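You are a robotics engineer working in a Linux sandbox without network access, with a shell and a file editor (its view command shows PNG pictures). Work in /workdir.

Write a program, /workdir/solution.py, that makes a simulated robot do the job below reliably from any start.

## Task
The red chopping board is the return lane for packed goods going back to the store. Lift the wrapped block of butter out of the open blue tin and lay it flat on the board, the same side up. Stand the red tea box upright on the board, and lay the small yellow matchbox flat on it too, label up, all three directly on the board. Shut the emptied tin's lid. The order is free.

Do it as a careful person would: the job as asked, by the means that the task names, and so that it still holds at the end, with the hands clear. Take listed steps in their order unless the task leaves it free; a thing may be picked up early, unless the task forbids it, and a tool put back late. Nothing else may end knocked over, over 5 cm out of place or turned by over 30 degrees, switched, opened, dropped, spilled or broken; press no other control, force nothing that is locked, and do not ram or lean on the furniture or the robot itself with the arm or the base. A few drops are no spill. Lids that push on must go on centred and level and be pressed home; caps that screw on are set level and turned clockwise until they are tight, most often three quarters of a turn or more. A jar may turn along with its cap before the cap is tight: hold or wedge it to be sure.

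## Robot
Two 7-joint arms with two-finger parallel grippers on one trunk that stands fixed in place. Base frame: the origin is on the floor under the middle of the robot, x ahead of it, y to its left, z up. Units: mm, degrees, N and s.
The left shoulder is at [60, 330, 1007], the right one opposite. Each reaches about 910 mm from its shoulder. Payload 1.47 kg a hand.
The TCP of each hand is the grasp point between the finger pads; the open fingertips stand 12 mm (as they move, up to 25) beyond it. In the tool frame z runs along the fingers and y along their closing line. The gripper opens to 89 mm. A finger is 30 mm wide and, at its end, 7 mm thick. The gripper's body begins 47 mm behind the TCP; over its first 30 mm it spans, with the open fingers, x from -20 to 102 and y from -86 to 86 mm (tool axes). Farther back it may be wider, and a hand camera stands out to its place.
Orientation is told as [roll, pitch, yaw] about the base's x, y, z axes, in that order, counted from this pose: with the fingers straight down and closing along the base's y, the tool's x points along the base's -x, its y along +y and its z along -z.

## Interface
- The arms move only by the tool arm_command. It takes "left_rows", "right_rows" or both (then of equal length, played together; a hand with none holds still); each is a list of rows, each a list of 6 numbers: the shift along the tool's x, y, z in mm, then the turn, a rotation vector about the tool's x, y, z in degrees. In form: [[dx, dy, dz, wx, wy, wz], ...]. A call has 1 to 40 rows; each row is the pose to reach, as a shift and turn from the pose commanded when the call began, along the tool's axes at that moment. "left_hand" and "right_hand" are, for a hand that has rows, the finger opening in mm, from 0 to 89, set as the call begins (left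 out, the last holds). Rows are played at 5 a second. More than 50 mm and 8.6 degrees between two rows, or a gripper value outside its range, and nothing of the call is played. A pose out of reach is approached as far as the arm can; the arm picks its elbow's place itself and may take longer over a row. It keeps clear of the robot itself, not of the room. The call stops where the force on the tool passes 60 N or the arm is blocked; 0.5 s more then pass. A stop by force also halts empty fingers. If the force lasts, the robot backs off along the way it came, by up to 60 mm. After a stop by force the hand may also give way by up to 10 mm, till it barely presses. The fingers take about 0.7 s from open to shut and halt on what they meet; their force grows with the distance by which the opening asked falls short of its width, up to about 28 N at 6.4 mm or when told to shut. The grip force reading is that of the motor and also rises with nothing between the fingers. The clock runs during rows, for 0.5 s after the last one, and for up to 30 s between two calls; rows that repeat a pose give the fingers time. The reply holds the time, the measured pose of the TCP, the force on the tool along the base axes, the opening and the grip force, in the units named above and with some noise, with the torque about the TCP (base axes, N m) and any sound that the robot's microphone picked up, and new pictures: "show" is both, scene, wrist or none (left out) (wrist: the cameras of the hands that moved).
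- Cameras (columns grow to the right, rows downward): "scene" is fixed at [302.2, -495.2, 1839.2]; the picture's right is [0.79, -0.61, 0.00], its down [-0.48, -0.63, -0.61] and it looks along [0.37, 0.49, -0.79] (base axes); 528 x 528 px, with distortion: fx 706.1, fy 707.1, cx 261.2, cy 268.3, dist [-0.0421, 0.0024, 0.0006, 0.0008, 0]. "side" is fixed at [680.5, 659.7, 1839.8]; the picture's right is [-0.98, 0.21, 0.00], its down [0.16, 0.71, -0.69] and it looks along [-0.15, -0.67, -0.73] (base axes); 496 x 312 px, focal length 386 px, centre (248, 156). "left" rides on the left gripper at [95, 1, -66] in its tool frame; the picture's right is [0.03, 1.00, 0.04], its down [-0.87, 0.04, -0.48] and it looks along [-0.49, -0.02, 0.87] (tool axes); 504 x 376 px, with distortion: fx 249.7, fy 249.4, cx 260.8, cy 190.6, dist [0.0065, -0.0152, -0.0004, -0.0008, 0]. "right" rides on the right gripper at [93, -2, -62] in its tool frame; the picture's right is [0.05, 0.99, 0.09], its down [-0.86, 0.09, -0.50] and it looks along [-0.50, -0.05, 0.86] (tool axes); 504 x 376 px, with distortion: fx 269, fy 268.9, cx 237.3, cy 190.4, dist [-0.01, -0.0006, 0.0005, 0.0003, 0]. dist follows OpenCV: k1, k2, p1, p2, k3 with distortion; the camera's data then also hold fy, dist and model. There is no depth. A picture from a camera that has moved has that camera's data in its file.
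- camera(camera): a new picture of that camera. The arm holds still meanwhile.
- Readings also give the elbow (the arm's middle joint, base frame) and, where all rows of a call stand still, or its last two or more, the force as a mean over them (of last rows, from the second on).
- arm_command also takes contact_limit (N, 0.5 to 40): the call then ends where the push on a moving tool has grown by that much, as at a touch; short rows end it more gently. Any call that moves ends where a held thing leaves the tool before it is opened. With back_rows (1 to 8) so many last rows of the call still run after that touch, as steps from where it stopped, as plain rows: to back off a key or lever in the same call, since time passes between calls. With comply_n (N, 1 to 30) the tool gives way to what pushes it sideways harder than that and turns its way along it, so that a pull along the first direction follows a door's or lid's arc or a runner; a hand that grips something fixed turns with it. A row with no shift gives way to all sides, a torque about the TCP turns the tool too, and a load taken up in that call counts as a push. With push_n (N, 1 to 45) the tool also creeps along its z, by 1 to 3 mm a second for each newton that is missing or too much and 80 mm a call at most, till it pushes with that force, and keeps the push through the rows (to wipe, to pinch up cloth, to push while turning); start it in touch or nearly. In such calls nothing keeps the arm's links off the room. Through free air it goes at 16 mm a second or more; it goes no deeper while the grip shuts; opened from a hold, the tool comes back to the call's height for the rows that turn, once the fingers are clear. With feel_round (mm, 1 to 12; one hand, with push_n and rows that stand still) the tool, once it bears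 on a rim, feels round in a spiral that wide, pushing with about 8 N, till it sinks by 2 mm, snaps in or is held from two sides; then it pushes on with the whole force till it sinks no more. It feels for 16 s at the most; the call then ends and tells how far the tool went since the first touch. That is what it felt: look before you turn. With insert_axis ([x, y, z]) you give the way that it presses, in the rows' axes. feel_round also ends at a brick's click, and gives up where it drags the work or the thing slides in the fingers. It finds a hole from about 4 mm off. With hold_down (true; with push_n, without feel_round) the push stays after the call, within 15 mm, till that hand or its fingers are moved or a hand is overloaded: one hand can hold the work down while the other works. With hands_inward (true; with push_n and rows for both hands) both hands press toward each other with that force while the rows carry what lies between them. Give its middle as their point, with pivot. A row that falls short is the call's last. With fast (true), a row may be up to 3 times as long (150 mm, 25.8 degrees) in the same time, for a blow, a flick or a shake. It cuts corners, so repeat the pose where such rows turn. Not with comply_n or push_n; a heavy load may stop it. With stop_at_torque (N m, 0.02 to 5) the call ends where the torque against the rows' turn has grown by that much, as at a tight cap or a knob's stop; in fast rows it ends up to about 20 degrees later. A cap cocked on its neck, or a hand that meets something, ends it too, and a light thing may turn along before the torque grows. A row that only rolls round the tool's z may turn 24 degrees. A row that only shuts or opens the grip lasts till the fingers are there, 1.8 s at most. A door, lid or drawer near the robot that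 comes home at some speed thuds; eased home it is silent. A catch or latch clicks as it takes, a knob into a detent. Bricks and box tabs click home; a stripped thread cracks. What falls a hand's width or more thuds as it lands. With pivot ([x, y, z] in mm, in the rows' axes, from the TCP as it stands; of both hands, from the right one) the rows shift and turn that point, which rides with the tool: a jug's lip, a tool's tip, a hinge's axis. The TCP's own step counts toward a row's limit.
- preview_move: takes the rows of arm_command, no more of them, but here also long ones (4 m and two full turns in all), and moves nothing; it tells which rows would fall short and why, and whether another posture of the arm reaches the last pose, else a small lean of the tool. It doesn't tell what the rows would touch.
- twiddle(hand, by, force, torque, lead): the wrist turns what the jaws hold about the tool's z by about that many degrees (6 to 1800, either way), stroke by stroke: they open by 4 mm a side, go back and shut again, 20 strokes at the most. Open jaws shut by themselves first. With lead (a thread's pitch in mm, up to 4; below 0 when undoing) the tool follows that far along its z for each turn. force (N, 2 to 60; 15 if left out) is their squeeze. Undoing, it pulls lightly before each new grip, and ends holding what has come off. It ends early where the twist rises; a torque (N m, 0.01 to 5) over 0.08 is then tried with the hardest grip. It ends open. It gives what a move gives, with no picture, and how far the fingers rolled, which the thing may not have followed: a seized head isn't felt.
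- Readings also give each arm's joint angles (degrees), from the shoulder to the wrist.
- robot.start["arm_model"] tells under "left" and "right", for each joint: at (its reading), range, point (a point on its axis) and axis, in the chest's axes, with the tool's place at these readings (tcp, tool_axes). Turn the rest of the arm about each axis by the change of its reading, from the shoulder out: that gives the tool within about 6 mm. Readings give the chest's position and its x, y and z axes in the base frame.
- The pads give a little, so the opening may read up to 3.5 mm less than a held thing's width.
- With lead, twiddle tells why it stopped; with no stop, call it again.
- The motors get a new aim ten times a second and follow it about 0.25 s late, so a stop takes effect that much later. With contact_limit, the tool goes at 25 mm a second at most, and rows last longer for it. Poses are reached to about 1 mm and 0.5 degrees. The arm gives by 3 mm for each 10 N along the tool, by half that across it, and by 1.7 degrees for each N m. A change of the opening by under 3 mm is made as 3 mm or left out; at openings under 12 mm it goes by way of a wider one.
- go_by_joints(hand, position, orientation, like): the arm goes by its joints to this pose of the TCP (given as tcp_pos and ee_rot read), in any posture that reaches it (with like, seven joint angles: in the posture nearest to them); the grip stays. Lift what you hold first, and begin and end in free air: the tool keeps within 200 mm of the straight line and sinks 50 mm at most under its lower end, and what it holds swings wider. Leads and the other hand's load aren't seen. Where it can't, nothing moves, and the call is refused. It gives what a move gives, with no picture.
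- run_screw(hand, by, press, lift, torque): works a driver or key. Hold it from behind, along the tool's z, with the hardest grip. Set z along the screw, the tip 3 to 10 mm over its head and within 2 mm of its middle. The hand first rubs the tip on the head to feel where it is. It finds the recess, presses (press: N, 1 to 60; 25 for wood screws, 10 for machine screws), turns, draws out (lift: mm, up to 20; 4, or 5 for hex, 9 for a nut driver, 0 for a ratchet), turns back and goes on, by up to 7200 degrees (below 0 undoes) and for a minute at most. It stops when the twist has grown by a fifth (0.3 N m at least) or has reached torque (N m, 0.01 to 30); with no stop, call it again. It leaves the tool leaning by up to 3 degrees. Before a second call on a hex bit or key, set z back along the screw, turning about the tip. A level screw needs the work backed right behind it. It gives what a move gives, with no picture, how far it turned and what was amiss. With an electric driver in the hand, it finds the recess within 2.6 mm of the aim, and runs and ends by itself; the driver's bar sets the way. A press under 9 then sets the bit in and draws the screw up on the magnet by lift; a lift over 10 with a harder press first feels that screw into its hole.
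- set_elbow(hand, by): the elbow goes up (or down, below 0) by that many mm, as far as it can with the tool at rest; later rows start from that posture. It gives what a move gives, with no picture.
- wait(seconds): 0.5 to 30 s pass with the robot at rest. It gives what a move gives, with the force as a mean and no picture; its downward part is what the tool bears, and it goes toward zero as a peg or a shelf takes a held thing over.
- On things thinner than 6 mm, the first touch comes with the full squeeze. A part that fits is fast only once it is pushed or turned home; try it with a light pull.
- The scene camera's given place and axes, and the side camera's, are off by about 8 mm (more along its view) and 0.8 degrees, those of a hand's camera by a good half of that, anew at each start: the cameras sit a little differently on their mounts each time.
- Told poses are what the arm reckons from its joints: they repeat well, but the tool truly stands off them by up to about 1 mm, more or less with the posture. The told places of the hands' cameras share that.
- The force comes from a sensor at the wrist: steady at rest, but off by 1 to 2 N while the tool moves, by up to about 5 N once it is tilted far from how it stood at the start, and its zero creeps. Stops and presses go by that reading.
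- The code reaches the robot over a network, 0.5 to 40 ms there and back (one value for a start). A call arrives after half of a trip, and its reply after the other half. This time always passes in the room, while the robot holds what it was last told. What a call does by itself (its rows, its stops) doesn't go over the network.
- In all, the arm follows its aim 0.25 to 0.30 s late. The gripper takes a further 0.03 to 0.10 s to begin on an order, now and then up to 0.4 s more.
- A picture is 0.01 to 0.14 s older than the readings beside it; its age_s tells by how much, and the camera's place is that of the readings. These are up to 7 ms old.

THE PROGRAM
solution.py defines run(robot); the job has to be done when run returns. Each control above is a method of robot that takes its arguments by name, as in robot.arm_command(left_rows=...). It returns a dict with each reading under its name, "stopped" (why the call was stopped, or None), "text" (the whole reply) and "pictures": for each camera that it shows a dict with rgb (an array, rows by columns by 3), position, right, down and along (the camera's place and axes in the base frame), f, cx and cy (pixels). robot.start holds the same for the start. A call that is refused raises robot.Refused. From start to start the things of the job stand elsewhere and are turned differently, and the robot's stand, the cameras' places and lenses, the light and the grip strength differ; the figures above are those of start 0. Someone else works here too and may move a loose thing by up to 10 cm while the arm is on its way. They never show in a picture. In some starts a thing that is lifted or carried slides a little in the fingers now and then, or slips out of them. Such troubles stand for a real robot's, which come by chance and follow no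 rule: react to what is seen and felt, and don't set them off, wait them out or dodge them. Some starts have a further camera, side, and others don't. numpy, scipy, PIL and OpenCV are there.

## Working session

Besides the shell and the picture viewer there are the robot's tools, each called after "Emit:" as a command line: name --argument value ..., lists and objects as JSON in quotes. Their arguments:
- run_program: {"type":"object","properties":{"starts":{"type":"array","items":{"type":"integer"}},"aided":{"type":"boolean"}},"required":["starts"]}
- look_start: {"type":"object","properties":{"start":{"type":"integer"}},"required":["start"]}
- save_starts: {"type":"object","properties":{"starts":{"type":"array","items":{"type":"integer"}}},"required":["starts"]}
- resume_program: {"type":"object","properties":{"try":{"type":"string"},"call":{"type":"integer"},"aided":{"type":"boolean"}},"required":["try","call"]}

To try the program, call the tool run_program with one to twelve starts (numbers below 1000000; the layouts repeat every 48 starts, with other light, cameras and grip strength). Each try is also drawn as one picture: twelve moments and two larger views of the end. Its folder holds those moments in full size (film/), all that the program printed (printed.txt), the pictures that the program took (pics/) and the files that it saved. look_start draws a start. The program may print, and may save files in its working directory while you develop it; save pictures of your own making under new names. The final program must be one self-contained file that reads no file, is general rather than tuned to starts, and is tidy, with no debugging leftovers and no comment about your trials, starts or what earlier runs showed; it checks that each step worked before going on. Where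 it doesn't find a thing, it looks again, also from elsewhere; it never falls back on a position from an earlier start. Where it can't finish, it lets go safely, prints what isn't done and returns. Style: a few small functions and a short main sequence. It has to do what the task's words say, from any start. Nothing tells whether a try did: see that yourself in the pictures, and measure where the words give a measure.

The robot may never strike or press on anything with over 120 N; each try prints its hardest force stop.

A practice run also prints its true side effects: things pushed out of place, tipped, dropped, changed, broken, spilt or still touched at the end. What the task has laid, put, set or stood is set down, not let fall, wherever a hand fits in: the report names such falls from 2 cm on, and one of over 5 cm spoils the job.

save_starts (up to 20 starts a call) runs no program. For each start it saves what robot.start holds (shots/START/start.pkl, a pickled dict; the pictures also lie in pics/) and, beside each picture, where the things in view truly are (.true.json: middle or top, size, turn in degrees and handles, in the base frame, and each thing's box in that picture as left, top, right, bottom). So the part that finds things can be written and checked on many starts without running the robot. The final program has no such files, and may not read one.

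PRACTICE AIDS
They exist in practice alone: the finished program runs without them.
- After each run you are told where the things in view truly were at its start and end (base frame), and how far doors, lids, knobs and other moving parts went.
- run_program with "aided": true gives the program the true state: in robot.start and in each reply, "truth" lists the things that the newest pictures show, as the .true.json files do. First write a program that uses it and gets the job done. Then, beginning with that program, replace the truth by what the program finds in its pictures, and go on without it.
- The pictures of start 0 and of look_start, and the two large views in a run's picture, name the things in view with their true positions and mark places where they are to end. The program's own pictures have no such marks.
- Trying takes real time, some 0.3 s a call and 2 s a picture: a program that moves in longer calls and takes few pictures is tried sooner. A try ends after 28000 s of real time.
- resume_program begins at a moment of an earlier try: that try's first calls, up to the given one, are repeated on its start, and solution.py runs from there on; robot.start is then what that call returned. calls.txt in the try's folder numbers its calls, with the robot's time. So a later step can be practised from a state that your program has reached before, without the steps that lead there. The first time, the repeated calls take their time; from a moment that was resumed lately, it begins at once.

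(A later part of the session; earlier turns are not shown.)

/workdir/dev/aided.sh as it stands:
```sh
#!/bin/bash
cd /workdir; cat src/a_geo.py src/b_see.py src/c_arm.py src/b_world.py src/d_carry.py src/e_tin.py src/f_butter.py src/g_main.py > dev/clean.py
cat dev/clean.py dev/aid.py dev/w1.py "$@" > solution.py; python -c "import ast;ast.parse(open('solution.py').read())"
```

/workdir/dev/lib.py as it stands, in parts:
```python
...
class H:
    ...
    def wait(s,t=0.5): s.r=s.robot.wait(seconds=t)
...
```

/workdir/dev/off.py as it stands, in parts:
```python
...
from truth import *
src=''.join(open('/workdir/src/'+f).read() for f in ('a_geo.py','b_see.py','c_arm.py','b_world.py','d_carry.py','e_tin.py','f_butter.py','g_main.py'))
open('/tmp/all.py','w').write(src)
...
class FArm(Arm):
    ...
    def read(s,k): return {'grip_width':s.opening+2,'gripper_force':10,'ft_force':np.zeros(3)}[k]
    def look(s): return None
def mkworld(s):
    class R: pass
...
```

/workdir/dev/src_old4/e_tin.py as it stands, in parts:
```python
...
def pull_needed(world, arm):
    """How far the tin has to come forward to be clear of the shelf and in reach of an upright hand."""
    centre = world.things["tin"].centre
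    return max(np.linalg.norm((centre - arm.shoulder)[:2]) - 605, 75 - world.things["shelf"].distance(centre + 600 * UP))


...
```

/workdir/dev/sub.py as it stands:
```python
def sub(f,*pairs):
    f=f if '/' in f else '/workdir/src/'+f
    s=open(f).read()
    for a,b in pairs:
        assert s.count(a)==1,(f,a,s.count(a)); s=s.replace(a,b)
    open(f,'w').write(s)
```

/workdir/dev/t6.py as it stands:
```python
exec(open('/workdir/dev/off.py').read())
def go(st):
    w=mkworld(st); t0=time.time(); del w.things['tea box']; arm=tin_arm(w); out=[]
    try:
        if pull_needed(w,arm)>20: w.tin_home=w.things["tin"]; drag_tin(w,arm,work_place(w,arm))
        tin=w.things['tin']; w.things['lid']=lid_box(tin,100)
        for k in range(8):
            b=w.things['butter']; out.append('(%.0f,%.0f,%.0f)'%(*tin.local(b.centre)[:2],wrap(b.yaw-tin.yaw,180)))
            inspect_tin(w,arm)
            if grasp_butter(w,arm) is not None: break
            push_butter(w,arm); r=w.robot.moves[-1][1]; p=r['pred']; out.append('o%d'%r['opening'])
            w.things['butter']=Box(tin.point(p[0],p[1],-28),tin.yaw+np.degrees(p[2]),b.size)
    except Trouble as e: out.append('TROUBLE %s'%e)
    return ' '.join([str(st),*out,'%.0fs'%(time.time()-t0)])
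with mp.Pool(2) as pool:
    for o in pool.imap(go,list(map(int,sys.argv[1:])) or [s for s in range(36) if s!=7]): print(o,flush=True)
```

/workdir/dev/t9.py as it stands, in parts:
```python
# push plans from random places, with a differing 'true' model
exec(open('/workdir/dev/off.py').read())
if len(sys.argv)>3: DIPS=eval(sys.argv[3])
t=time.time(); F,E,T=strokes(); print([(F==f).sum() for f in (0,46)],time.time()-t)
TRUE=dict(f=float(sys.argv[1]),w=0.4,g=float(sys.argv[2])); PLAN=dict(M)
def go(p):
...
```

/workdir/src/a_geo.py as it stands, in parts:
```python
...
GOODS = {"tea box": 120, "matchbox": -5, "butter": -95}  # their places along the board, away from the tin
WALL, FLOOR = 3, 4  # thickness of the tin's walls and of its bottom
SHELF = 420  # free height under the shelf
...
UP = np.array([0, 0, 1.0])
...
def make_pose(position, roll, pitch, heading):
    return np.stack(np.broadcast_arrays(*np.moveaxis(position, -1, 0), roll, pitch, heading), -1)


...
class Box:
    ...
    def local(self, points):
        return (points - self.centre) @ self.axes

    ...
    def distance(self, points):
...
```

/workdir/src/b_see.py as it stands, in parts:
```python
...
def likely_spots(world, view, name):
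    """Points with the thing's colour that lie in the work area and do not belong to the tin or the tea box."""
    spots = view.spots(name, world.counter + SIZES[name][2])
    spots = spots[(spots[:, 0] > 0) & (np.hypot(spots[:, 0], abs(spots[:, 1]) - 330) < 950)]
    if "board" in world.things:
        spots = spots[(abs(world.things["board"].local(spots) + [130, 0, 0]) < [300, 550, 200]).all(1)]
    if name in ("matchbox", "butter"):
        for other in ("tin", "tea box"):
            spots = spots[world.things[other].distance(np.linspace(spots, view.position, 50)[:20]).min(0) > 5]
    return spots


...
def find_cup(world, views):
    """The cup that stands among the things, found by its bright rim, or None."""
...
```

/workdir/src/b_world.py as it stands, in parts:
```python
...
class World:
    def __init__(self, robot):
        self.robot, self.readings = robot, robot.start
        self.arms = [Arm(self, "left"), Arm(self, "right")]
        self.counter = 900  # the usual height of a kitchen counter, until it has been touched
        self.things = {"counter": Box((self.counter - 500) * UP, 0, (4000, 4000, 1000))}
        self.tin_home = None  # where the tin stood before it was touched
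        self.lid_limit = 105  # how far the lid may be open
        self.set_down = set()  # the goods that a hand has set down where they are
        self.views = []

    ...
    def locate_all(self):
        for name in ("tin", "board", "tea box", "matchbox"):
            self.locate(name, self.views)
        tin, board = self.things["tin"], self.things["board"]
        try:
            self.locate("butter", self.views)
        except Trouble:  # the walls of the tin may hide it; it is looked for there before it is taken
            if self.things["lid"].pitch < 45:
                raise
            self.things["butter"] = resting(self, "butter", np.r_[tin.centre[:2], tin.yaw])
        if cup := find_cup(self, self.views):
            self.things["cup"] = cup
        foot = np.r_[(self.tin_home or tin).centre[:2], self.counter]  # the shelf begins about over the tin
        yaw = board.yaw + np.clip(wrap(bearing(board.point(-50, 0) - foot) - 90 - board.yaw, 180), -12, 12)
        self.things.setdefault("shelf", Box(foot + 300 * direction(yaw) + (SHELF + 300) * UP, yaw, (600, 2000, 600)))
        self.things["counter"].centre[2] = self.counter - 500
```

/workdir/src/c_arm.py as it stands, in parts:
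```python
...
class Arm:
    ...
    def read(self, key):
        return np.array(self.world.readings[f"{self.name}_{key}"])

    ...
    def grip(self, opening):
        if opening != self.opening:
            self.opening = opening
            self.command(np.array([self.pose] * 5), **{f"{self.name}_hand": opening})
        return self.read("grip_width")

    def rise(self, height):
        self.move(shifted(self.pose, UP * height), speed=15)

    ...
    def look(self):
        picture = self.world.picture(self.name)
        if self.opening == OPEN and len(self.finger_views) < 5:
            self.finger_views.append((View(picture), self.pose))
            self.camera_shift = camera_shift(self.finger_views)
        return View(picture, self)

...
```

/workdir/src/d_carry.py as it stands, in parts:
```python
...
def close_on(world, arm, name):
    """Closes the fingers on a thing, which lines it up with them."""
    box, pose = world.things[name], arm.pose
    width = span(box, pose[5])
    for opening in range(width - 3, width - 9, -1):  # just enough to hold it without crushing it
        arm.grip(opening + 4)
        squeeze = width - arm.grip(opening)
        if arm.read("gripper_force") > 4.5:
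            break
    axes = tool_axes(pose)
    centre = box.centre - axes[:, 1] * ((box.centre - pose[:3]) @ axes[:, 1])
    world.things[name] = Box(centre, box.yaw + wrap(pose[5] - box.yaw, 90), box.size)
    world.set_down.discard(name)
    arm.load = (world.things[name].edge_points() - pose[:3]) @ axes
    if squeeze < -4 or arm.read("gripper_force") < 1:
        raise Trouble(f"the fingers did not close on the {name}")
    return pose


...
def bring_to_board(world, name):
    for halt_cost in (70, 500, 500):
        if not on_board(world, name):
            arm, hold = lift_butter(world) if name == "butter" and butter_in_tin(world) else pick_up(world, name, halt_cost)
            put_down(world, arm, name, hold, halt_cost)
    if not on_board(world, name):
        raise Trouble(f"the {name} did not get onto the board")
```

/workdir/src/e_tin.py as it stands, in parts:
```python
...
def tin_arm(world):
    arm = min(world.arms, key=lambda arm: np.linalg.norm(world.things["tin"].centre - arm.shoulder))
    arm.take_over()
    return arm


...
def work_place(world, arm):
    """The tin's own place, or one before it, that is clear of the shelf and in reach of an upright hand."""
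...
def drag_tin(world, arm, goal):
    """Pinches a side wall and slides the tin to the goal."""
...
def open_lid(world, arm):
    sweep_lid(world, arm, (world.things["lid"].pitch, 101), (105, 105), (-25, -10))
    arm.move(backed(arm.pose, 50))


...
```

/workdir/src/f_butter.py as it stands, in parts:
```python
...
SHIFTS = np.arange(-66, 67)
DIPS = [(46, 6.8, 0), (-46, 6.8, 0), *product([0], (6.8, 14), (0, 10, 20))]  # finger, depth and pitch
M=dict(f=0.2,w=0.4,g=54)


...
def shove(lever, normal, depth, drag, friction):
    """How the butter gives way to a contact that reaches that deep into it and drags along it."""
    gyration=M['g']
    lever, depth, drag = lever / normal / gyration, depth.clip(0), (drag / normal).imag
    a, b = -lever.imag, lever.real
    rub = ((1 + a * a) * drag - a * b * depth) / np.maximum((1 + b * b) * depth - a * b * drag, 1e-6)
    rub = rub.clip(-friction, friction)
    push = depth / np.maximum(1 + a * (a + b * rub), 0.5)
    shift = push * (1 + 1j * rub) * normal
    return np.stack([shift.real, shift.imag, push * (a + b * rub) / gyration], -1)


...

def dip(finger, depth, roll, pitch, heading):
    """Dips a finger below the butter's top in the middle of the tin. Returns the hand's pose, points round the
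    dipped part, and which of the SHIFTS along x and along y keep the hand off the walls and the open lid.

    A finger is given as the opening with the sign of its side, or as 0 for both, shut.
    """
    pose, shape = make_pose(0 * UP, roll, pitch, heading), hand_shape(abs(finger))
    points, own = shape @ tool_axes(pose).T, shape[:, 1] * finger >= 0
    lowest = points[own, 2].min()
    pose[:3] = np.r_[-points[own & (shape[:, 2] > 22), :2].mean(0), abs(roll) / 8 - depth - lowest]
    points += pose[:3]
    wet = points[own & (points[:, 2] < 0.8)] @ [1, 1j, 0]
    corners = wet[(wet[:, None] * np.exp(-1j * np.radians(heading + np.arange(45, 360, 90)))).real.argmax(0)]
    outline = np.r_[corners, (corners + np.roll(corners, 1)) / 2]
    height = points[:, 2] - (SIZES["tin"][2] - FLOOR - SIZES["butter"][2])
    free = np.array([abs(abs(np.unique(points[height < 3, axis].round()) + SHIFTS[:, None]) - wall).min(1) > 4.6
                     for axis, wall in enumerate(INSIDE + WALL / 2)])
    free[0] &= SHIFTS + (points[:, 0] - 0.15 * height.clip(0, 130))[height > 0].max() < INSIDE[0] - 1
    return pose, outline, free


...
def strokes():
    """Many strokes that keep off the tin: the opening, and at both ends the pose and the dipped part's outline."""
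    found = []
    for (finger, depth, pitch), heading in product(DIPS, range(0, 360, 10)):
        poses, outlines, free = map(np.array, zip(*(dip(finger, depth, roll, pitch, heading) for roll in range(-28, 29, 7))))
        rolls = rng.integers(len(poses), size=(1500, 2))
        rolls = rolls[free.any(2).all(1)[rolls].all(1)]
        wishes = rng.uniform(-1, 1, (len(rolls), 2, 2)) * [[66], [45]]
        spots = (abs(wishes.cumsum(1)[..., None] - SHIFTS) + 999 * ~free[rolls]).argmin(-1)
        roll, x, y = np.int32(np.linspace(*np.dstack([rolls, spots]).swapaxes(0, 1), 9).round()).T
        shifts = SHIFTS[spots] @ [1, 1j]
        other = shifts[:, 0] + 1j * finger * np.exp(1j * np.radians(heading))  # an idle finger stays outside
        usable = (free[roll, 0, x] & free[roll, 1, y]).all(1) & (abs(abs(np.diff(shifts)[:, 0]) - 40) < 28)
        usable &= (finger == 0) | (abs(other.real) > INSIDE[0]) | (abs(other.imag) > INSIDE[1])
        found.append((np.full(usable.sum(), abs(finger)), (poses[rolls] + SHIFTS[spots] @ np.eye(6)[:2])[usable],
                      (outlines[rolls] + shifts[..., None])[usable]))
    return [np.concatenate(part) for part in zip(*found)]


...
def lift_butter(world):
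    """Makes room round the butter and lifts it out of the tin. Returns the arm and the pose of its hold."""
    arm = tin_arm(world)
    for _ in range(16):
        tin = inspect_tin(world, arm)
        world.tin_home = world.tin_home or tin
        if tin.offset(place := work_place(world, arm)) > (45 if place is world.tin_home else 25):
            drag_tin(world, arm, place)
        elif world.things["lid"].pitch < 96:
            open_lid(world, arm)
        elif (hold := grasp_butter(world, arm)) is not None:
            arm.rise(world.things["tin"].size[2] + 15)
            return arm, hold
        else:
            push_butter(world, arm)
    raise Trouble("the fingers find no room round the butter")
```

```bash
cd /workdir && cp -r src dev/src_old5 && python - <<'E'
import sys; sys.path.insert(0,'dev')
from sub import sub
sub('f_butter.py',
("DIPS = [(46, 6.8, 0), (-46, 6.8, 0), *product([0], (6.8, 14), (0, 10, 20))]  # finger, depth and pitch\nM=dict(f=0.2,w=0.4,g=54)\n",
 "DIPS = [(46, 6.8), (-46, 6.8), (0, 6.8), (0, 14)]  # finger and depth\nTIP_FRICTION, WALL_FRICTION, GYRATION = 0.2, 0.4, 54\n"),
("    gyration=M['g']\n",""),("normal / gyration,","normal / GYRATION,"),("rub) / gyration]","rub) / GYRATION]"),
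("M['f']","TIP_FRICTION"),("M['w']","WALL_FRICTION"),
("def dip(finger, depth, roll, pitch, heading):","def dip(finger, depth, roll, heading):"),
("make_pose(0 * UP, roll, pitch, heading), hand","make_pose(0 * UP, roll, 0, heading), hand"),
("for (finger, depth, pitch), heading in","for (finger, depth), heading in"),
("dip(finger, depth, roll, pitch, heading) for","dip(finger, depth, roll, heading) for"),
("""    arm = tin_arm(world)
    for _ in range(16):""","""    arm, opened = tin_arm(world), False
    for _ in range(20):"""),
("""        elif world.things["lid"].pitch < 96:
            open_lid(world, arm)
""","""        elif not opened or world.things["lid"].pitch < 93:
            open_lid(world, arm)
            opened = True
"""))
sub('e_tin.py',("""(world.things["lid"].pitch, 101), (105, 105)""","""(min(world.things["lid"].pitch, 88), 103), (105, 105)"""))
sub('d_carry.py',
('''    """Closes the fingers on a thing, which lines it up with them."""''','''    """Closes the fingers on a thing, again and a little tighter until they hold it. That lines it up with them."""'''),
("""    for opening in range(width - 3, width - 9, -1):  # just enough to hold it without crushing it
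        arm.grip(opening + 4)
        squeeze = width - arm.grip(opening)
        if arm.read("gripper_force") > 4.5:
            break
""","""    for squeeze in (-2, 3, -2, 4, -2, 4, -2, 5, -2, 5, -2, 5, -2, 6, -2, 6, -2, 7):
        arm.grip(width - squeeze)
        if (force := arm.grip_force()) > HOLDS[name]:
            break
"""),
("""    if squeeze < -4 or arm.read("gripper_force") < 1:""","""    if arm.read("grip_width") > width + 1.3 or force < 2:"""),
("for halt_cost in (70, 500, 500):","""for halt_cost in (500 if name == "butter" else 70, 500, 500):  # soft butter is handled as little as possible"""))
sub('c_arm.py',("""        return self.read("grip_width")

""","""
    def grip_force(self):
        \"\"\"The mean force of the grip once it has settled.\"\"\"
        forces = []
        for seconds in (1.2, 0.5, 0.5):
            self.world.readings = self.robot.wait(seconds=seconds)
            forces.append(self.read("gripper_force"))
        return np.mean(forces)

"""))
sub('a_geo.py',("WALL, FLOOR = 3, 4","""HOLDS = {"tea box": 4.5, "matchbox": 10, "butter": 4.2}  # grip forces that hold them without crushing them
WALL, FLOOR = 3, 4"""))
sub('b_see.py',("""        for other in ("tin", "tea box"):
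            spots = spots[world.things[other].distance(np.linspace(spots, view.position, 50)[:20]).min(0) > 5]
""","""        for other in world.things.keys() & {"tin", "tea box", "cup"}:
            spots = spots[world.things[other].distance(np.linspace(spots, view.position, 50)[:20]).min(0) > 5]
    if name == "butter" and not world.butter_lifted:
        spots = spots[abs(world.things["tin"].local(spots)).max(1) < 80]
"""),("do not belong to the tin or the tea box","do not belong to a larger thing"))
sub('b_world.py',("        self.set_down = set()","        self.butter_lifted = False\n        self.set_down = set()"),
("""        if cup := find_cup(self, self.views):
            self.things["cup"] = cup
""",""),
("""        tin, board = self.things["tin"], self.things["board"]
""","""        tin, board = self.things["tin"], self.things["board"]
        if cup := find_cup(self, self.views):
            self.things["cup"] = cup
"""))
sub('f_butter.py',("""            arm.rise(world.things["tin"].size[2] + 15)
""","""            world.butter_lifted = True
            arm.rise(tin.size[2] + 15)
"""))
sub('dev/off.py',("    def look(s): return None","    def look(s): return None\n    def grip_force(s): return 11*(s.opening in (35,52,67))"))
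sub('dev/t6.py',("""        if pull_needed(w,arm)>20: w.tin_home=w.things["tin"]; drag_tin(w,arm,work_place(w,arm))""","""        w.tin_home=w.things["tin"]
        if work_place(w,arm) is not w.tin_home: drag_tin(w,arm,work_place(w,arm))"""))
sub('dev/t9.py',("TRUE=dict(f=float(sys.argv[1]),w=0.4,g=float(sys.argv[2])); PLAN=dict(M)","TRUE=dict(TIP_FRICTION=float(sys.argv[1]),GYRATION=float(sys.argv[2])); M=globals(); PLAN={k:M[k] for k in TRUE}"))
E
cd dev; time python t6.py 2>&1 | cut -c1-220
```

```text
0 (-0,-10,62) 1s
1 (-3,-16,1) o46 (-1,-8,-5) o0 (6,14,-21) 5s
2 (-13,1,89) o0 (-17,2,86) o46 (-1,-7,72) o0 (-7,-4,67) o46 (8,-8,54) 7s
3 (-6,-5,56) 0s
4 (5,-7,43) 0s
5 (5,-13,-7) o0 (6,15,-24) 3s
6 (-16,2,-72) o46 (-8,4,-68) o0 (8,11,-53) 3s
8 (-8,-5,-3) o0 (-5,8,-14) o0 (-5,-8,-28) 5s
9 (-5,-4,-18) 1s
10 (-1,14,-7) o0 (-5,-3,-18) 3s
11 (-16,-7,82) o0 (-18,-18,77) o46 (-4,-16,71) o0 (8,-15,60) o0 (-8,0,53) 5s
12 (2,17,-5) o46 (2,13,-5) o0 (-1,-6,-15) 4s
13 (-5,-16,-36) 2s
14 (7,14,-65) o0 (-9,-1,-55) 2s
15 (6,-22,-2) o46 (9,-10,-8) o46 (5,14,-31) 3s
16 (-5,-14,-28) 2s
17 (-3,16,34) 2s
18 (-0,11,-76) o46 (7,1,-75) o0 (-6,-1,-68) o0 (-13,-3,-62) o46 (0,5,-48) 4s
19 (12,17,80) o0 (-2,16,68) o0 (14,4,62) o0 (-8,17,47) o46 (1,3,42) 6s
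20 (-8,7,-50) 0s
21 (1,-12,-29) 1s
22 (-2,12,-53) 0s
23 (-8,-13,61) o0 (8,-17,47) 2s
24 (-4,17,21) o46 (5,-0,33) 2s
25 (0,-1,-43) 0s
26 (1,-1,1) o0 (1,13,11) o46 (5,-11,32) 3s
27 (0,-0,25) 0s
28 (8,-15,-78) o0 (-13,-15,-59) o46 (4,-3,-47) 2s
29 (-3,15,-58) 1s
30 (1,10,11) o0 (5,-9,27) 2s
31 (-19,5,89) o46 (-4,2,-86) o0 (-18,3,-75) o46 (-3,12,-61) 5s
32 (-1,-16,-52) 1s
33 (-4,14,-10) o0 (-6,-2,-21) 2s
34 (3,-20,4) o46 (5,-7,-4) o0 (6,14,-20) 4s
35 (-16,7,71) o46 (-0,2,68) o0 (-11,10,59) 3s
real	0m47.931s
user	1m30.860s
sys	0m2.177s
```

```bash
cd /workdir && dev/aided.sh
```

```text
(no output)
```

Emit:
run_program --starts '[2,11,35,31,19,28]' --aided true

```text
start 2: the program ran to its end; ended at 662 s after 294 calls; force stops 0; side effects: none; picture: runs/050_start2/film.png
truly, at the start (base frame, mm): butter middle [641.0, 400.0, 918.0], turned 122.0 degrees; chopping board middle [448.0, 672.0, 902.0], turned -133.0 degrees; tea box middle [456.0, 413.0, 956.0], turned -55.0 degrees; matchbox middle [206.0, 827.0, 904.0], turned -36.0 degrees; pantry tin lid middle [706.0, 441.0, 1064.0], turned to 87.3 degrees (shut 0.0, open 105.0)
truly, at the end (base frame, mm): butter middle [493.0, 573.0, 926.0], turned -132.0 degrees; chopping board middle [448.0, 672.0, 902.0], turned -133.0 degrees; tea box middle [337.0, 737.0, 968.0], turned -132.0 degrees; matchbox middle [427.0, 635.0, 916.0], turned -132.0 degrees; pantry tin lid middle [651.0, 404.0, 1000.0], turned to -0.0 degrees (shut 0.0, open 105.0); painted jug middle [653.0, -647.0, 1014.0], turned -142.0 degrees
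truly, parts that move: pantry tin lid turns from 0 (shut) to 105 (open) degrees: 87.3 at the start, -0 to 105 on the way, -0 at the end; matchbox tray slides from 0 (shut) to 38 (open) mm: 0 at the start, 0 to 0 on the way, 0 at the end; gas cooker oven knob turns from 0 (shut) to 210 (open) degrees: 0 at the start, 0 to 0 on the way, 0 at the end
bring_to_board: the tea box is not to be seen
bring_to_board: the fingers did not close on the butter
Done.
t=662 calls 294

start 11: the program crashed; ended at 945 s after 411 calls; force stops 0; side effects: none; picture: runs/050_start11/film.png
truly, at the start (base frame, mm): butter middle [717.0, -239.0, 918.0], turned -110.0 degrees; chopping board middle [818.0, 81.0, 902.0], turned 173.0 degrees; tea box middle [573.0, 65.0, 956.0], turned 86.0 degrees; matchbox middle [562.0, 355.0, 904.0], turned -165.0 degrees; pantry tin lid middle [797.0, -248.0, 1064.0], turned to 87.4 degrees (shut 0.0, open 105.0)
truly, at the end (base frame, mm): 
truly, parts that move: pantry tin lid turns from 0 (shut) to 105 (open) degrees: 87.4 at the start, 87.2 to 104.3 on the way, 104.3 at the end; matchbox tray slides from 0 (shut) to 38 (open) mm: 0 at the start, 0 to 0 on the way, 0 at the end; gas cooker oven knob turns from 0 (shut) to 210 (open) degrees: -0 at the start, -0 to -0 on the way, -0 at the end; gas cooker small ring knob turns from 0 (shut) to 160 (open) degrees: -0 at the start, -0 to -0 on the way, -0 at the end; gas cooker third ring knob turns from 0 (shut) to 160 (open) degrees: -0 at the start, -0 to -0 on the way, -0 at the end
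bring_to_board: the fingers did not close on the butter
bring_to_board: the fingers did not close on the butter
bring_to_board: the fingers did not close on the butter
bring_to_board: the fingers did not close on the butter
bring_to_board: the right hand did not reach its pose
bring_to_board: the fingers did not close on the butter
t=945 calls 411
too long

start 35: the program crashed; ended at 851 s after 456 calls; force stops 0; side effects: butter broken; biscuit tin was pushed out of place; butter was let fall 3 cm into its place; picture: runs/050_start35/film.png
truly, at the start (base frame, mm): butter middle [737.0, -137.0, 925.0], turned -102.0 degrees; chopping board middle [761.0, 165.0, 909.0], turned -167.0 degrees; tea box middle [500.0, 221.0, 963.0], turned 108.0 degrees; matchbox middle [504.0, 380.0, 911.0], turned -29.0 degrees; pantry tin lid middle [829.0, -131.0, 1070.0], turned to 97.7 degrees (shut 0.0, open 105.0); matchbox tray middle [504.0, 380.0, 908.0], slid to 0.0 (shut 0.0, open 38.0)
truly, at the end (base frame, mm): butter middle [648.0, -160.0, 925.0], turned -136.0 degrees; chopping board middle [762.0, 165.0, 909.0], turned -167.0 degrees; tea box middle [704.0, 279.0, 975.0], turned -167.0 degrees; matchbox middle [721.0, 144.0, 923.0], turned -107.0 degrees; pantry tin lid middle [726.0, -153.0, 1069.0], turned to 100.3 degrees (shut 0.0, open 105.0); pantry tin middle [647.0, -159.0, 953.0], turned -86.0 degrees; matchbox tray middle [721.0, 144.0, 920.0], slid to 0.0 (shut 0.0, open 38.0); mate cup middle [556.0, 462.0, 950.0], turned 127.0 degrees; thermos flask middle [1008.0, -248.0, 1040.0], turned -153.0 degrees; lid middle [957.0, -366.0, 1027.0], turned -150.0 degrees; storage jar middle [957.0, -366.0, 967.0], turned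 -150.0 degrees; straw tin middle [1035.0, -142.0, 1003.0], turned -164.0 degrees; glass bowl middle [977.0, 39.0, 954.0], turned -104.0 degrees; coffee cup middle [813.0, 332.0, 1398.0], turned -145.0 degrees
truly, parts that move: pantry tin lid turns from 0 (shut) to 105 (open) degrees: 97.7 at the start, 97.7 to 104.5 on the way, 100.3 at the end; matchbox tray slides from 0 (shut) to 38 (open) mm: 0 at the start, 0 to 0 on the way, 0 at the end; gas cooker oven knob turns from 0 (shut) to 210 (open) degrees: 0 at the start, 0 to 0 on the way, 0 at the end; gas cooker small ring knob turns from 0 (shut) to 160 (open) degrees: -0 at the start, -0 to -0 on the way, -0 at the end
bring_to_board: the butter is not to be seen
bring_to_board: stopped in row 3 (right hand): the held thing left the tool; the commanded pose is now the measured one
bring_to_board: stopped in row 3 (right hand): the held thing left the tool; the commanded pose is now the measured one
bring_to_board: stopped in row 5 (right hand): the held thing left the tool; the commanded pose is now the measured one
t=851 calls 456
too long

start 31: the program ran to its end; ended at 546 s after 263 calls; force stops 0; side effects: none; picture: runs/050_start31/film.png
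truly, at the start (base frame, mm): butter middle [374.0, -629.0, 921.0], turned -147.0 degrees; chopping board middle [665.0, -450.0, 905.0], turned 122.0 degrees; tea box middle [360.0, -454.0, 959.0], turned -72.0 degrees; matchbox middle [546.0, -174.0, 907.0], turned 10.0 degrees; pantry tin lid middle [412.0, -694.0, 1066.0], turned to 79.7 degrees (shut 0.0, open 105.0); matchbox tray middle [546.0, -174.0, 905.0], slid to 0.0 (shut 0.0, open 38.0); highball middle [439.0, -760.0, 1432.0], turned -144.0 degrees
truly, at the end (base frame, mm): butter middle [602.0, -518.0, 929.0], turned 167.0 degrees; chopping board middle [665.0, -450.0, 905.0], turned 122.0 degrees; tea box middle [757.0, -369.0, 971.0], turned -58.0 degrees; matchbox middle [635.0, -427.0, 919.0], turned -13.0 degrees; pantry tin lid middle [382.0, -647.0, 1004.0], turned to -0.0 degrees (shut 0.0, open 105.0)
truly, parts that move: pantry tin lid turns from 0 (shut) to 105 (open) degrees: 79.7 at the start, -0 to 105 on the way, -0 at the end; matchbox tray slides from 0 (shut) to 38 (open) mm: 0 at the start, 0 to 0 on the way, 0 at the end; gas cooker oven knob turns from 0 (shut) to 210 (open) degrees: 0 at the start, 0 to 0 on the way, 0 at the end
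Done.
t=546 calls 263

start 19: the program crashed; ended at 940 s after 405 calls; force stops 0; side effects: biscuit tin was pushed out of place; pressed on far worktop with the arm or base; picture: runs/050_start19/film.png
truly, at the start (base frame, mm): butter middle [497.0, -554.0, 922.0], turned -138.0 degrees; chopping board middle [725.0, -361.0, 906.0], turned 147.0 degrees; tea box middle [436.0, -308.0, 960.0], turned 86.0 degrees; matchbox middle [721.0, -62.0, 908.0], turned -172.0 degrees; pantry tin lid middle [543.0, -611.0, 1065.0], turned to 103.7 degrees (shut 0.0, open 105.0)
truly, at the end (base frame, mm): butter middle [426.0, -518.0, 922.0], turned -169.0 degrees; chopping board middle [725.0, -362.0, 906.0], turned 147.0 degrees; tea box middle [773.0, -246.0, 972.0], turned 147.0 degrees; matchbox middle [687.0, -351.0, 920.0], turned 178.0 degrees; pantry tin lid middle [489.0, -570.0, 1064.0], turned to 105.0 degrees (shut 0.0, open 105.0)
truly, parts that move: pantry tin lid turns from 0 (shut) to 105 (open) degrees: 103.7 at the start, 103.7 to 105 on the way, 105 at the end; matchbox tray slides from 0 (shut) to 38 (open) mm: 0 at the start, 0 to 0 on the way, 0 at the end; gas cooker oven knob turns from 0 (shut) to 210 (open) degrees: -0 at the start, -0 to -0 on the way, -0 at the end; gas cooker small ring knob turns from 0 (shut) to 160 (open) degrees: -0 at the start, -0 to -0 on the way, -0 at the end
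bring_to_board: stopped in row 10 (right hand): the arm was blocked (forearm on something outside); the commanded pose is now the measured one
bring_to_board: the fingers did not close on the butter
bring_to_board: the fingers did not close on the butter
bring_to_board: the fingers did not close on the butter
bring_to_board: the fingers did not close on the butter
bring_to_board: the fingers did not close on the butter
push_tin_back: the hand met something before the tin
push_tin_back: the hand met something before the tin
push_tin_back: the hand met something before the tin
t=940 calls 405
too long

start 28: the program ran to its end; ended at 717 s after 337 calls; force stops 0; side effects: none; picture: runs/050_start28/film.png
truly, at the start (base frame, mm): butter middle [699.0, -258.0, 921.0], turned -66.0 degrees; chopping board middle [752.0, 104.0, 905.0], turned -178.0 degrees; tea box middle [563.0, -48.0, 959.0], turned -96.0 degrees; matchbox middle [517.0, 82.0, 907.0], turned 1.0 degrees; pantry tin lid middle [749.0, -231.0, 1067.0], turned to 85.0 degrees (shut 0.0, open 105.0); matchbox tray middle [517.0, 82.0, 905.0], slid to 0.0 (shut 0.0, open 38.0)
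truly, at the end (base frame, mm): 
truly, parts that move: pantry tin lid turns from 0 (shut) to 105 (open) degrees: 85 at the start, -0 to 105 on the way, -0 at the end; matchbox tray slides from 0 (shut) to 38 (open) mm: 0 at the start, 0 to 0 on the way, 0 at the end
bring_to_board: the fingers did not close on the butter
bring_to_board: the fingers did not close on the butter
bring_to_board: the fingers did not close on the butter
Done.
t=717 calls 337
```

```bash
cd /workdir; for s in 2 11 28 19; do echo == $s; grep -n "grasp m\|grip butter\| push \| rel " runs/050_start$s/trace.txt | sed 's/see butter//; s/  */ /g' | cut -c1-150 | head -48; done
```

```text
== 2
44: #28 s0.93 moved 94 err [-0.7 -0. 0.2] 0.2 rel [-12.4 1.1] 89
47: #29 s1.22 moved 3 err [-0. -0.3 0.2] -0.1 rel [-12.5 1.7] 90
50: #30 s1.23 moved 0 err [ 0.2 -0.1 0.2] -0.1 rel [-12.5 1.9] 90
51: push o46 z16 [ 0. 0. 80.] [0. 0.] len 21 left 0.7 F [-0.4 0. -0.3] pred [-1.4 -0.8] 82
54: #31 s1.13 moved 18 err [-1. 0.8 0.2] 1.5 rel [-3.3 0.3] 81
55: push o46 z21 [ 7. 0. -170.] [7. 0.] len 28 left 0.4 F [-0.4 0.1 0.1] pred [ 6.1 -3.8] 73
58: #32 s1.21 moved 7 err [-1.3 0.5 0.2] 0.9 rel [-0.8 -5. ] 80
59: push o0 z21 [ 21. 0. 130.] [21. 0.] len 20 left 1.2 F [-0.3 -0.8 -0.6] pred [ -4.3 -17.6] 75
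62: #33 s1.15 moved 15 err [-0.6 1.8 0.2] 0.7 rel [ -8.2 -16. ] 78
63: push o0 z21 [ 21. 0. -170.] [21. 0.] len 27 left 0.9 F [-1.1 0.4 -0.1] pred [ -2.4 -16.6] 72
66: #34 s1.19 moved 10 err [-0.6 0.6 0.2] 0.3 rel [ -4.8 -15.7] 76
67: push o0 z21 [ 28. 0. -150.] [-0.4 0. ] len 22 left 0.8 F [-0.9 0.1 0.3] pred [ 13.3 -15.5] 59
70: #35 s1.06 moved 29 err [-1.5 -0. 0.2] 1.0 rel [ 11.7 -14.6] 65
71: push o0 z21 [ -28. 0. -130.] [-28. 0.] len 29 left 0.6 F [ 0.2 -0.8 2.9] pred [-3.4 -1.8] 57
74: #36 s1.15 moved 17 err [-0.8 -0.5 0.2] 0.9 rel [ 6.2 -2.1] 60
75: grasp m3.0 o82 [ -5.1 -0.6 -142. ] left 1.5
76: grip butter 57 58.3 4.7
87: #44 s0.72 moved 5 err [-2.9 -0.4 0.2] 0.2 rel [ 0.2 -0.1] 41
89: #45 s1.23 moved 2 err [-1.2 -0.2 0.2] -0.1 rel [3. 2.1] 41
92: #46 s1.22 moved 0 err [-1.1 -0.4 0.2] -0.2 rel [3. 2.3] 41
93: grasp m4.5 o70 [ -0.2 -0.6 -142. ] left 1.1
94: grip butter 52 54.0 5.3
100: grip butter 52 54.0 5.3
== 11
33: #20 s0.87 moved 95 err [-5.5 0.9 0.8] -0.4 rel [-16.2 -10.3] 83
36: #21 s1.18 moved 8 err [ 1.1 -0.2 0.8] -0.5 rel [-17.3 -7.5] 83
39: #22 s1.21 moved 1 err [ 1.7 -0.1 0.8] -0.6 rel [-17.3 -7.7] 83
40: push o46 z25 [ 14. 0. -90.] [0. 0.] len 31 left 0.5 F [-0.2 -0.5 0. ] pred [-5.3 -7.6] 74
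43: #23 s1.09 moved 22 err [1. 0.4 0.8] -0.4 rel [-7.1 -6.9] 73
44: push o0 z21 [ 21. 0. 150.] [21. 0.] len 16 left 0.3 F [0.3 1.1 2.2] pred [ -8.1 -12.6] 71
47: #24 s1.18 moved 7 err [1.6 0.7 0.8] -0.1 rel [-7.9 -9.2] 72
48: push o0 z21 [ 28. 0. -150.] [17.5 0. ] len 16 left 0.5 F [-0.7 0.1 -0.1] pred [ -1.3 -13.2] 67
51: #25 s1.14 moved 13 err [0.7 0.8 0.8] 0.1 rel [ -2.8 -11.9] 67
52: push o46 z25 [-14. 0. 90.] [-14. 0.] len 16 left 0.9 F [-0.5 0.1 0. ] pred [ 3.2 -6.5] 66
55: #26 s1.17 moved 10 err [0.4 0.8 0.8] -0.9 rel [ 2.2 -12.6] 71
56: push o0 z21 [28. 0. 60.] [10.5 0. ] len 21 left 0.7 F [ 0.3 -0.1 5.5] pred [-11.1 -3.4] 61
59: #27 s1.19 moved 7 err [1.1 0.5 0.8] -0.7 rel [ 2. -12.4] 71
60: push o0 z21 [28. 0. 60.] [14.9 0. ] len 16 left 0.9 F [0.8 0. 0.3] pred [-7. -6.5] 64
63: #28 s1.14 moved 15 err [1.2 0.3 0.8] -0.1 rel [-3.4 -9.8] 66
64: push o0 z21 [ 21. 0. -140.] [0. 0.] len 27 left 0.1 F [-1.2 -1. -0.9] pred [ 9.9 -15.8] 54
67: #29 s1.07 moved 24 err [1.2 1.2 0.8] 0.1 rel [ 3.5 -14.1] 59
68: grasp m3.0 o82 [ -10.1 4.5 -142. ] left 0.8
69: grip butter 57 63.6 23.8
82: #38 s0.92 moved 64 err [1.5 0.4 0.8] -0.4 rel [ 0.5 -10.8] 57
85: #39 s1.20 moved 1 err [1.1 0.8 0.8] -0.6 rel [ 0.4 -10.5] 56
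86: grasp m3.0 o76 [ -6.3 5. -140. ] left 0.6
87: grip butter 57 62.0 16.8
100: #48 s0.93 moved 61 err [1.8 0.8 0.8] -1.2 rel [-1.4 -9.4] 55
103: #49 s1.21 moved 1 err [1.1 0.7 0.8] -1.1 rel [-1.8 -9.2] 55
104: grasp m3.0 o70 [ -0.9 2.6 -138. ] left 0.5
105: grip butter 57 61.2 16.5
118: #58 s0.93 moved 61 err [0.7 0.2 0.8] -0.4 rel [-1.6 -9.4] 55
121: #59 s1.21 moved 0 err [ 0.5 -0. 0.8] -0.5 rel [-1.7 -9.2] 55
122: grasp m3.0 o70 [ -1. 2.6 -138. ] left 0.3
123: grip butter 57 61.2 13.9
136: #68 s0.93 moved 61 err [ 1.4 -0.2 0.8] -1.2 rel [-2. -9.2] 55
139: #69 s1.21 moved 0 err [ 1.5 -0. 0.8] -1.0 rel [-2.1 -9. ] 55
152: #78 s0.93 moved 61 err [ 1.7 -0.6 0.8] -0.9 rel [-2. -9.1] 55
155: #79 s1.21 moved 0 err [ 1.3 -0.4 0.8] -0.9 rel [-2. -8.9] 55
156: grasp m3.0 o70 [ -0.6 2.6 -138. ] left 0.3
157: grip butter 57 61.2 14.6
170: #88 s0.93 moved 61 err [ 0.7 -0.5 0.8] -0.5 rel [-2.2 -9.2] 54
172: #89 s1.20 moved 3 err [1.1 0.9 0.8] -1.0 rel [-3.5 -9.2] 54
186: #98 s0.92 moved 61 err [1.4 0.1 0.8] -1.0 rel [-3.4 -9.2] 54
== 28
31: #18 s0.93 moved 89 err [-1.7 2.2 0.3] -0.4 rel [ 7.4 -13.8] -78
34: #19 s1.22 moved 1 err [-1.6 1.4 0.3] 0.4 rel [ 6.4 -13.3] -78
37: #20 s1.22 moved 0 err [-1.8 1.3 0.3] 0.3 rel [ 6.3 -13.2] -78
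38: push o46 z21 [ -7. 0. -180.] [-12.7 0. ] len 32 left 0.3 F [ 0.1 -0.3 -0.1] pred [ 18.2 -11.1] -67
41: #21 s1.10 moved 20 err [-1.4 2.1 0.3] -1.7 rel [ 17. -10.1] -69
42: push o0 z21 [-28. 0. -70.] [2.6 0. ] len 29 left 0.3 F [ 0. -0.2 0.3] pred [ -8.1 -17.3] -47
45: #22 s0.99 moved 44 err [-0.6 2.1 0.3] 0.2 rel [ -7.2 -15.2] -50
46: grasp m3.0 o70 [ -8.9 -0.6 138. ] left 0.5
47: grip butter 52 56.5 11.9
58: #30 s0.94 moved 6 err [1.7 4.4 0.3] 2.4 rel [-0.3 -6. ] -44
60: #31 s1.22 moved 6 err [-0.9 1.3 0.3] 0.7 rel [ 0.1 -4.9] -46
63: #32 s1.23 moved 0 err [-1.1 1.5 0.3] 0.6 rel [ 0.1 -5.5] -46
64: grasp m4.5 o70 [ -1.4 -1.3 140. ] left 0.5
65: grip butter 52 56.9 13.7
76: #40 s0.92 moved 6 err [0.8 4.3 0.3] 3.2 rel [ 0.4 -3.8] -43
78: #41 s1.21 moved 6 err [-1.6 1.6 0.3] 0.8 rel [ 1.9 -3.3] -45
81: #42 s1.22 moved 1 err [-1.7 1.5 0.3] 0.2 rel [ 1.6 -3.3] -45
82: grasp m4.5 o70 [ -1. -0.2 142. ] left 0.7
83: grip butter 52 57.6 14.7
94: #50 s0.90 moved 5 err [-0. 2.8 0.3] 3.5 rel [ 0.7 -2.5] -41
96: #51 s1.22 moved 5 err [-1.5 1.1 0.3] 1.0 rel [ 3.3 -1.1] -44
99: #52 s1.22 moved 1 err [-1.4 1. 0.3] 0.3 rel [ 3.3 -1.1] -44
100: grasp m4.5 o70 [ 0.9 -2.5 140. ] left 0.7
101: grip butter 52 55.4 10.1
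107: grip butter 52 54.4 4.7
== 19
31: #18 s0.93 moved 86 err [ 1.1 -1.1 -0.3] -0.2 rel [12.5 17. ] 79
34: #19 s1.22 moved 1 err [ 0.5 -0. -0.3] -0.1 rel [12. 17.] 79
37: #20 s1.22 moved 0 err [ 0.7 0.2 -0.3] -0.0 rel [12. 16.9] 79
38: push o0 z21 [ -28. 0. -100.] [0.4 0. ] len 26 left 0.8 F [ 0.7 -0.3 -0.9] pred [-7.9 15.3] 60
41: #21 s1.04 moved 35 err [ 0.5 -0.6 -0.3] 0.8 rel [-7.8 14.6] 65
42: push o0 z21 [ -21. 0. -140.] [-10.5 0. ] len 28 left 0.4 F [ 0.4 -0.3 -0.4] pred [-12.8 15. ] 60
45: #22 s1.17 moved 7 err [ 1.9 -1. -0.3] 1.1 rel [-11.4 14.7] 62
58: #31 s0.95 moved 58 err [ 1. -0.6 -0.3] 0.2 rel [0. 8.3] 52
61: #32 s1.23 moved 0 err [ 0.8 -0.3 -0.3] 0.2 rel [-0.1 8.3] 52
62: grasp m4.5 o76 [ 3.9 0.6 -142. ] left 0.2
63: grip butter 57 60.4 14.1
76: #41 s0.95 moved 53 err [ 1.5 0.2 -0.3] -0.2 rel [2.8 5.1] 50
79: #42 s1.23 moved 1 err [ 1.1 -0. -0.3] -0.0 rel [2.8 4.6] 51
80: grasp m4.5 o76 [ 0.4 0.6 -142. ] left 0.5
81: grip butter 57 60.0 12.0
94: #51 s0.96 moved 52 err [ 0.4 0.2 -0.3] 0.2 rel [2.5 3.7] 50
97: #52 s1.23 moved 0 err [ 0.4 0.4 -0.3] 0.3 rel [2.4 3.7] 50
98: grasp m4.5 o76 [ 0.6 -0.9 -142. ] left 0.3
99: grip butter 57 60.0 11.4
112: #61 s0.95 moved 51 err [ 0.4 0.5 -0.3] -0.3 rel [2.9 3.2] 49
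115: #62 s1.23 moved 0 err [ 0.6 0.7 -0.3] -0.2 rel [3. 3.3] 50
116: grasp m4.5 o76 [ 0.1 -1.1 -142. ] left 0.8
117: grip butter 57 59.6 9.7
130: #71 s0.95 moved 51 err [ 1.3 0.3 -0.3] -0.0 rel [2.9 3.1] 49
133: #72 s1.23 moved 0 err [ 1.4 0.5 -0.3] 0.3 rel [2.7 2.9] 49
134: grasp m4.5 o70 [ -0. -0.7 -140. ] left 1.0
135: grip butter 57 58.4 7.2
148: #81 s0.96 moved 50 err [ 1.2 -0.1 -0.3] -0.3 rel [3. 2.7] 48
161: #90 s0.95 moved 50 err [ 1.4 -0.1 -0.3] -0.3 rel [2.9 2.7] 48
172: #98 s0.66 moved 3 err [ 2.2 -1.7 -0.3] -1.4 rel [-1. 2.3] 47
174: #99 s1.23 moved 3 err [ 1.2 -0.1 -0.3] -0.5 rel [3. 2.7] 48
185: #107 s0.65 moved 4 err [ 3.6 -1.2 -0.3] -2.4 rel [-0.2 3.2] 46
```

```bash
cd /workdir && for s in 35 31; do echo == $s; sed -n '28,200p' runs/050_start$s/trace.txt | grep -v "see tin\|see board\|see tea\|see match\|cup" | sed 's/see butter//; s/  */ /g' | cut -c1-130 | head -42; done; grep -n "FAILED\|BAD" runs/050_start2/trace.txt | head; sed -n 18,26p runs/050_start2/trace.txt
```

```text
== 35
pick_up matchbox t=134 call 60
put_down left matchbox t=147 call 67
 #19 s0.93 moved 90 err [ 0.3 1. -2.5] 0.7 rel [-16.5 6.7] 71
drag_tin right t=171 call 77
 #20 s1.23 moved 2 err [ 0.3 0.2 -2.5] 0.1 rel [-16.9 6.5] 71
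open_lid right t=190 call 86
 #21 s1.23 moved 0 err [ 0.3 0.4 -2.5] 0.0 rel [-14.1 6.1] 71
 push o46 z16 [ 0. 0. -100.] [0. 0.] len 20 left 0.5 F [-0.7 -0.4 3. ] pred [-4.8 4.7] 68
push_butter right t=218 call 96
 #22 s1.17 moved 13 err [-0.2 0.4 -2.5] 1.5 rel [-9.5 4. ] 67
 push o0 z21 [ 21. 0. -140.] [1.8 0. ] len 28 left 0.4 F [ 0.2 -1.1 0.1] pred [ 8.1 -10.9] 55
push_butter right t=245 call 106
 #23 s1.06 moved 32 err [ 0.3 0.4 -2.5] 1.0 rel [ 4.7 -5.8] 57
 grasp m3.0 o76 [ -5.7 0.1 -140. ] left 1.6
 grip butter 52 52.9 2.1
grasp_butter right t=281 call 123
 FAILED 0.39
clear_hands t=306 call 134
 FAILED 0.64
 #33 s0.96 moved 46 err [ 0.7 0.9 -2.5] -0.4 rel [-1.5 -2.8] 42
open_lid right t=357 call 156
 #34 s1.23 moved 0 err [ 0.5 1. -2.5] -0.3 rel [-1.5 -3. ] 42
 grasp m4.5 o70 [ -1. 2.3 -140. ] left 0.8
 grip butter 48 48.8 3.3
grasp_butter right t=478 call 237
clear_hands t=491 call 243
 #42 s0.72 moved 11 err [ 7.2 2.2 -2.5] -2.5 rel [-2. 0.5] 37
 #43 s1.18 moved 8 err [ 0.7 0.1 -2.5] -0.8 rel [-1.1 0.1] 39
open_lid right t=543 call 265
 #44 s1.20 moved 1 err [ 0.7 0.7 -2.5] -0.5 rel [-1.5 0.3] 39
 grasp m4.5 o70 [ 0.9 0.7 -140. ] left 0.9
 grip butter 48 48.5 2.0
grasp_butter right t=664 call 346
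clear_hands t=678 call 352
 #52 s0.94 moved 7 err [ 5. 4.7 -2.5] -0.7 rel [-1.1 0.6] 38
 #53 s1.18 moved 6 err [ 0.5 0.3 -2.5] -0.6 rel [-0.3 -0.9] 39
open_lid right t=728 call 374
 #54 s1.20 moved 0 err [ 0.5 0.3 -2.5] -0.5 rel [-0.4 -0.7] 39
 grasp m4.5 o70 [ -0.2 0.6 -140. ] left 0.4
 grip butter 48 48.5 2.6
grasp_butter right t=849 call 455
== 31
put_down right matchbox t=167 call 80
 #18 s0.91 moved 106 err [ 0.8 -0.8 0.3] 0.5 rel [-18.2 4.3] 89
drag_tin right t=185 call 89
 #19 s1.20 moved 3 err [ 1.1 -1.4 0.3] 0.2 rel [-19.4 5.6] 90
open_lid right t=203 call 98
 #20 s1.19 moved 0 err [ 1.2 -1.3 0.3] 0.3 rel [-19.4 5.8] 90
 push o0 z21 [-21. 0. -60.] [-21. 0.] len 31 left 0.5 F [ 0.4 0.1 -0.2] pred [-25. -17.9] 83
push_butter right t=229 call 108
 #21 s1.19 moved 4 err [ 1.4 -0.9 0.3] 0.0 rel [-22. 3.7] -89
 push o46 z21 [ -7. 0. -160.] [-0.9 0. ] len 27 left 0.3 F [-0.1 -0.1 -0.1] pred [-20.8 12. ] -85
push_butter right t=256 call 118
 #22 s1.15 moved 12 err [-0. -0.9 0.3] -0.0 rel [-20.1 11.7] -84
 push o46 z21 [-7. 0. 90.] [-1.3 0. ] len 29 left 1.1 F [-0.3 0.5 0.4] pred [-4. 17.1] -76
push_butter right t=283 call 128
 #23 s1.06 moved 25 err [-0.1 -1.3 0.3] -0.5 rel [-3. 16.2] -77
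 push o0 z21 [-21. 0. 160.] [-27.6 0. ] len 32 left 0.5 F [-0.4 0. -0.4] pred [13.4 15.3] -61
push_butter right t=310 call 138
 #24 s1.03 moved 30 err [ 0.5 -0.6 0.3] -0.9 rel [13.8 14.5] -65
 push o0 z21 [-28. 0. -80.] [-28. 0.] len 18 left 0.6 F [0. 0. 0.2] pred [4.3 7.5] -65
push_butter right t=339 call 148
 #25 s1.17 moved 11 err [ 0.6 -0.1 0.3] -0.1 rel [0.2 6. ] -62
 grasp m3.0 o82 [ 3.7 2.7 142. ] left 1.1
 grip butter 51 52.0 4.1
grasp_butter right t=383 call 172
 #26 s1.20 moved 1 err [0.5 0.5 0.3] 0.1
put_down right butter t=399 call 180
 #27 s1.25 moved 0 err [0.2 0.4 0.3] 0.3
 #28 s0.87 moved 0 err [-0.1 0.1 0.3] 0.3
 grip butter 50 52.0 4.5
pick_up butter t=454 call 219
 #29 s1.22 moved 1 err [1.1 0.7 0.3] 0.4
put_down right butter t=466 call 226
 heard click
shut_lid t=500 call 240
push_tin_back t=514 call 248
clear_hands t=518 call 249
 #41 s1.22 moved 4 err [1.8 4.3 0.3] 0.1
10:   see butter FAILED 0.41
16:   see butter FAILED 0.37
19:   see tea box FAILED 0.30
30:   see butter FAILED 0.38
   see tea box #12 s1.17 moved 5 err [-1.1 -1.1  0.2] 0.9
   see tea box FAILED 0.30
clear_hands t=91 call 30
   see tin #18 s1.10 moved 3 err [1.3 3.1 0.2] 0.1 lid 85/87
   see board #19 s1.15 moved 2 err [-2.9  1.   0.2] 0.7
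   see tea box #20 s0.93 moved 98 err [-2.3  0.5  0.2] 1.0
   see matchbox #21 s1.22 moved 0 err [-3.1  0.6  0.2] -0.9
   see tin #21 s1.16 moved 3 err [-0.5  4.4  0.2] 0.4 lid 85/87
   see board #21 s1.17 moved 3 err [-5.6  2.4  0.2] 0.6
```

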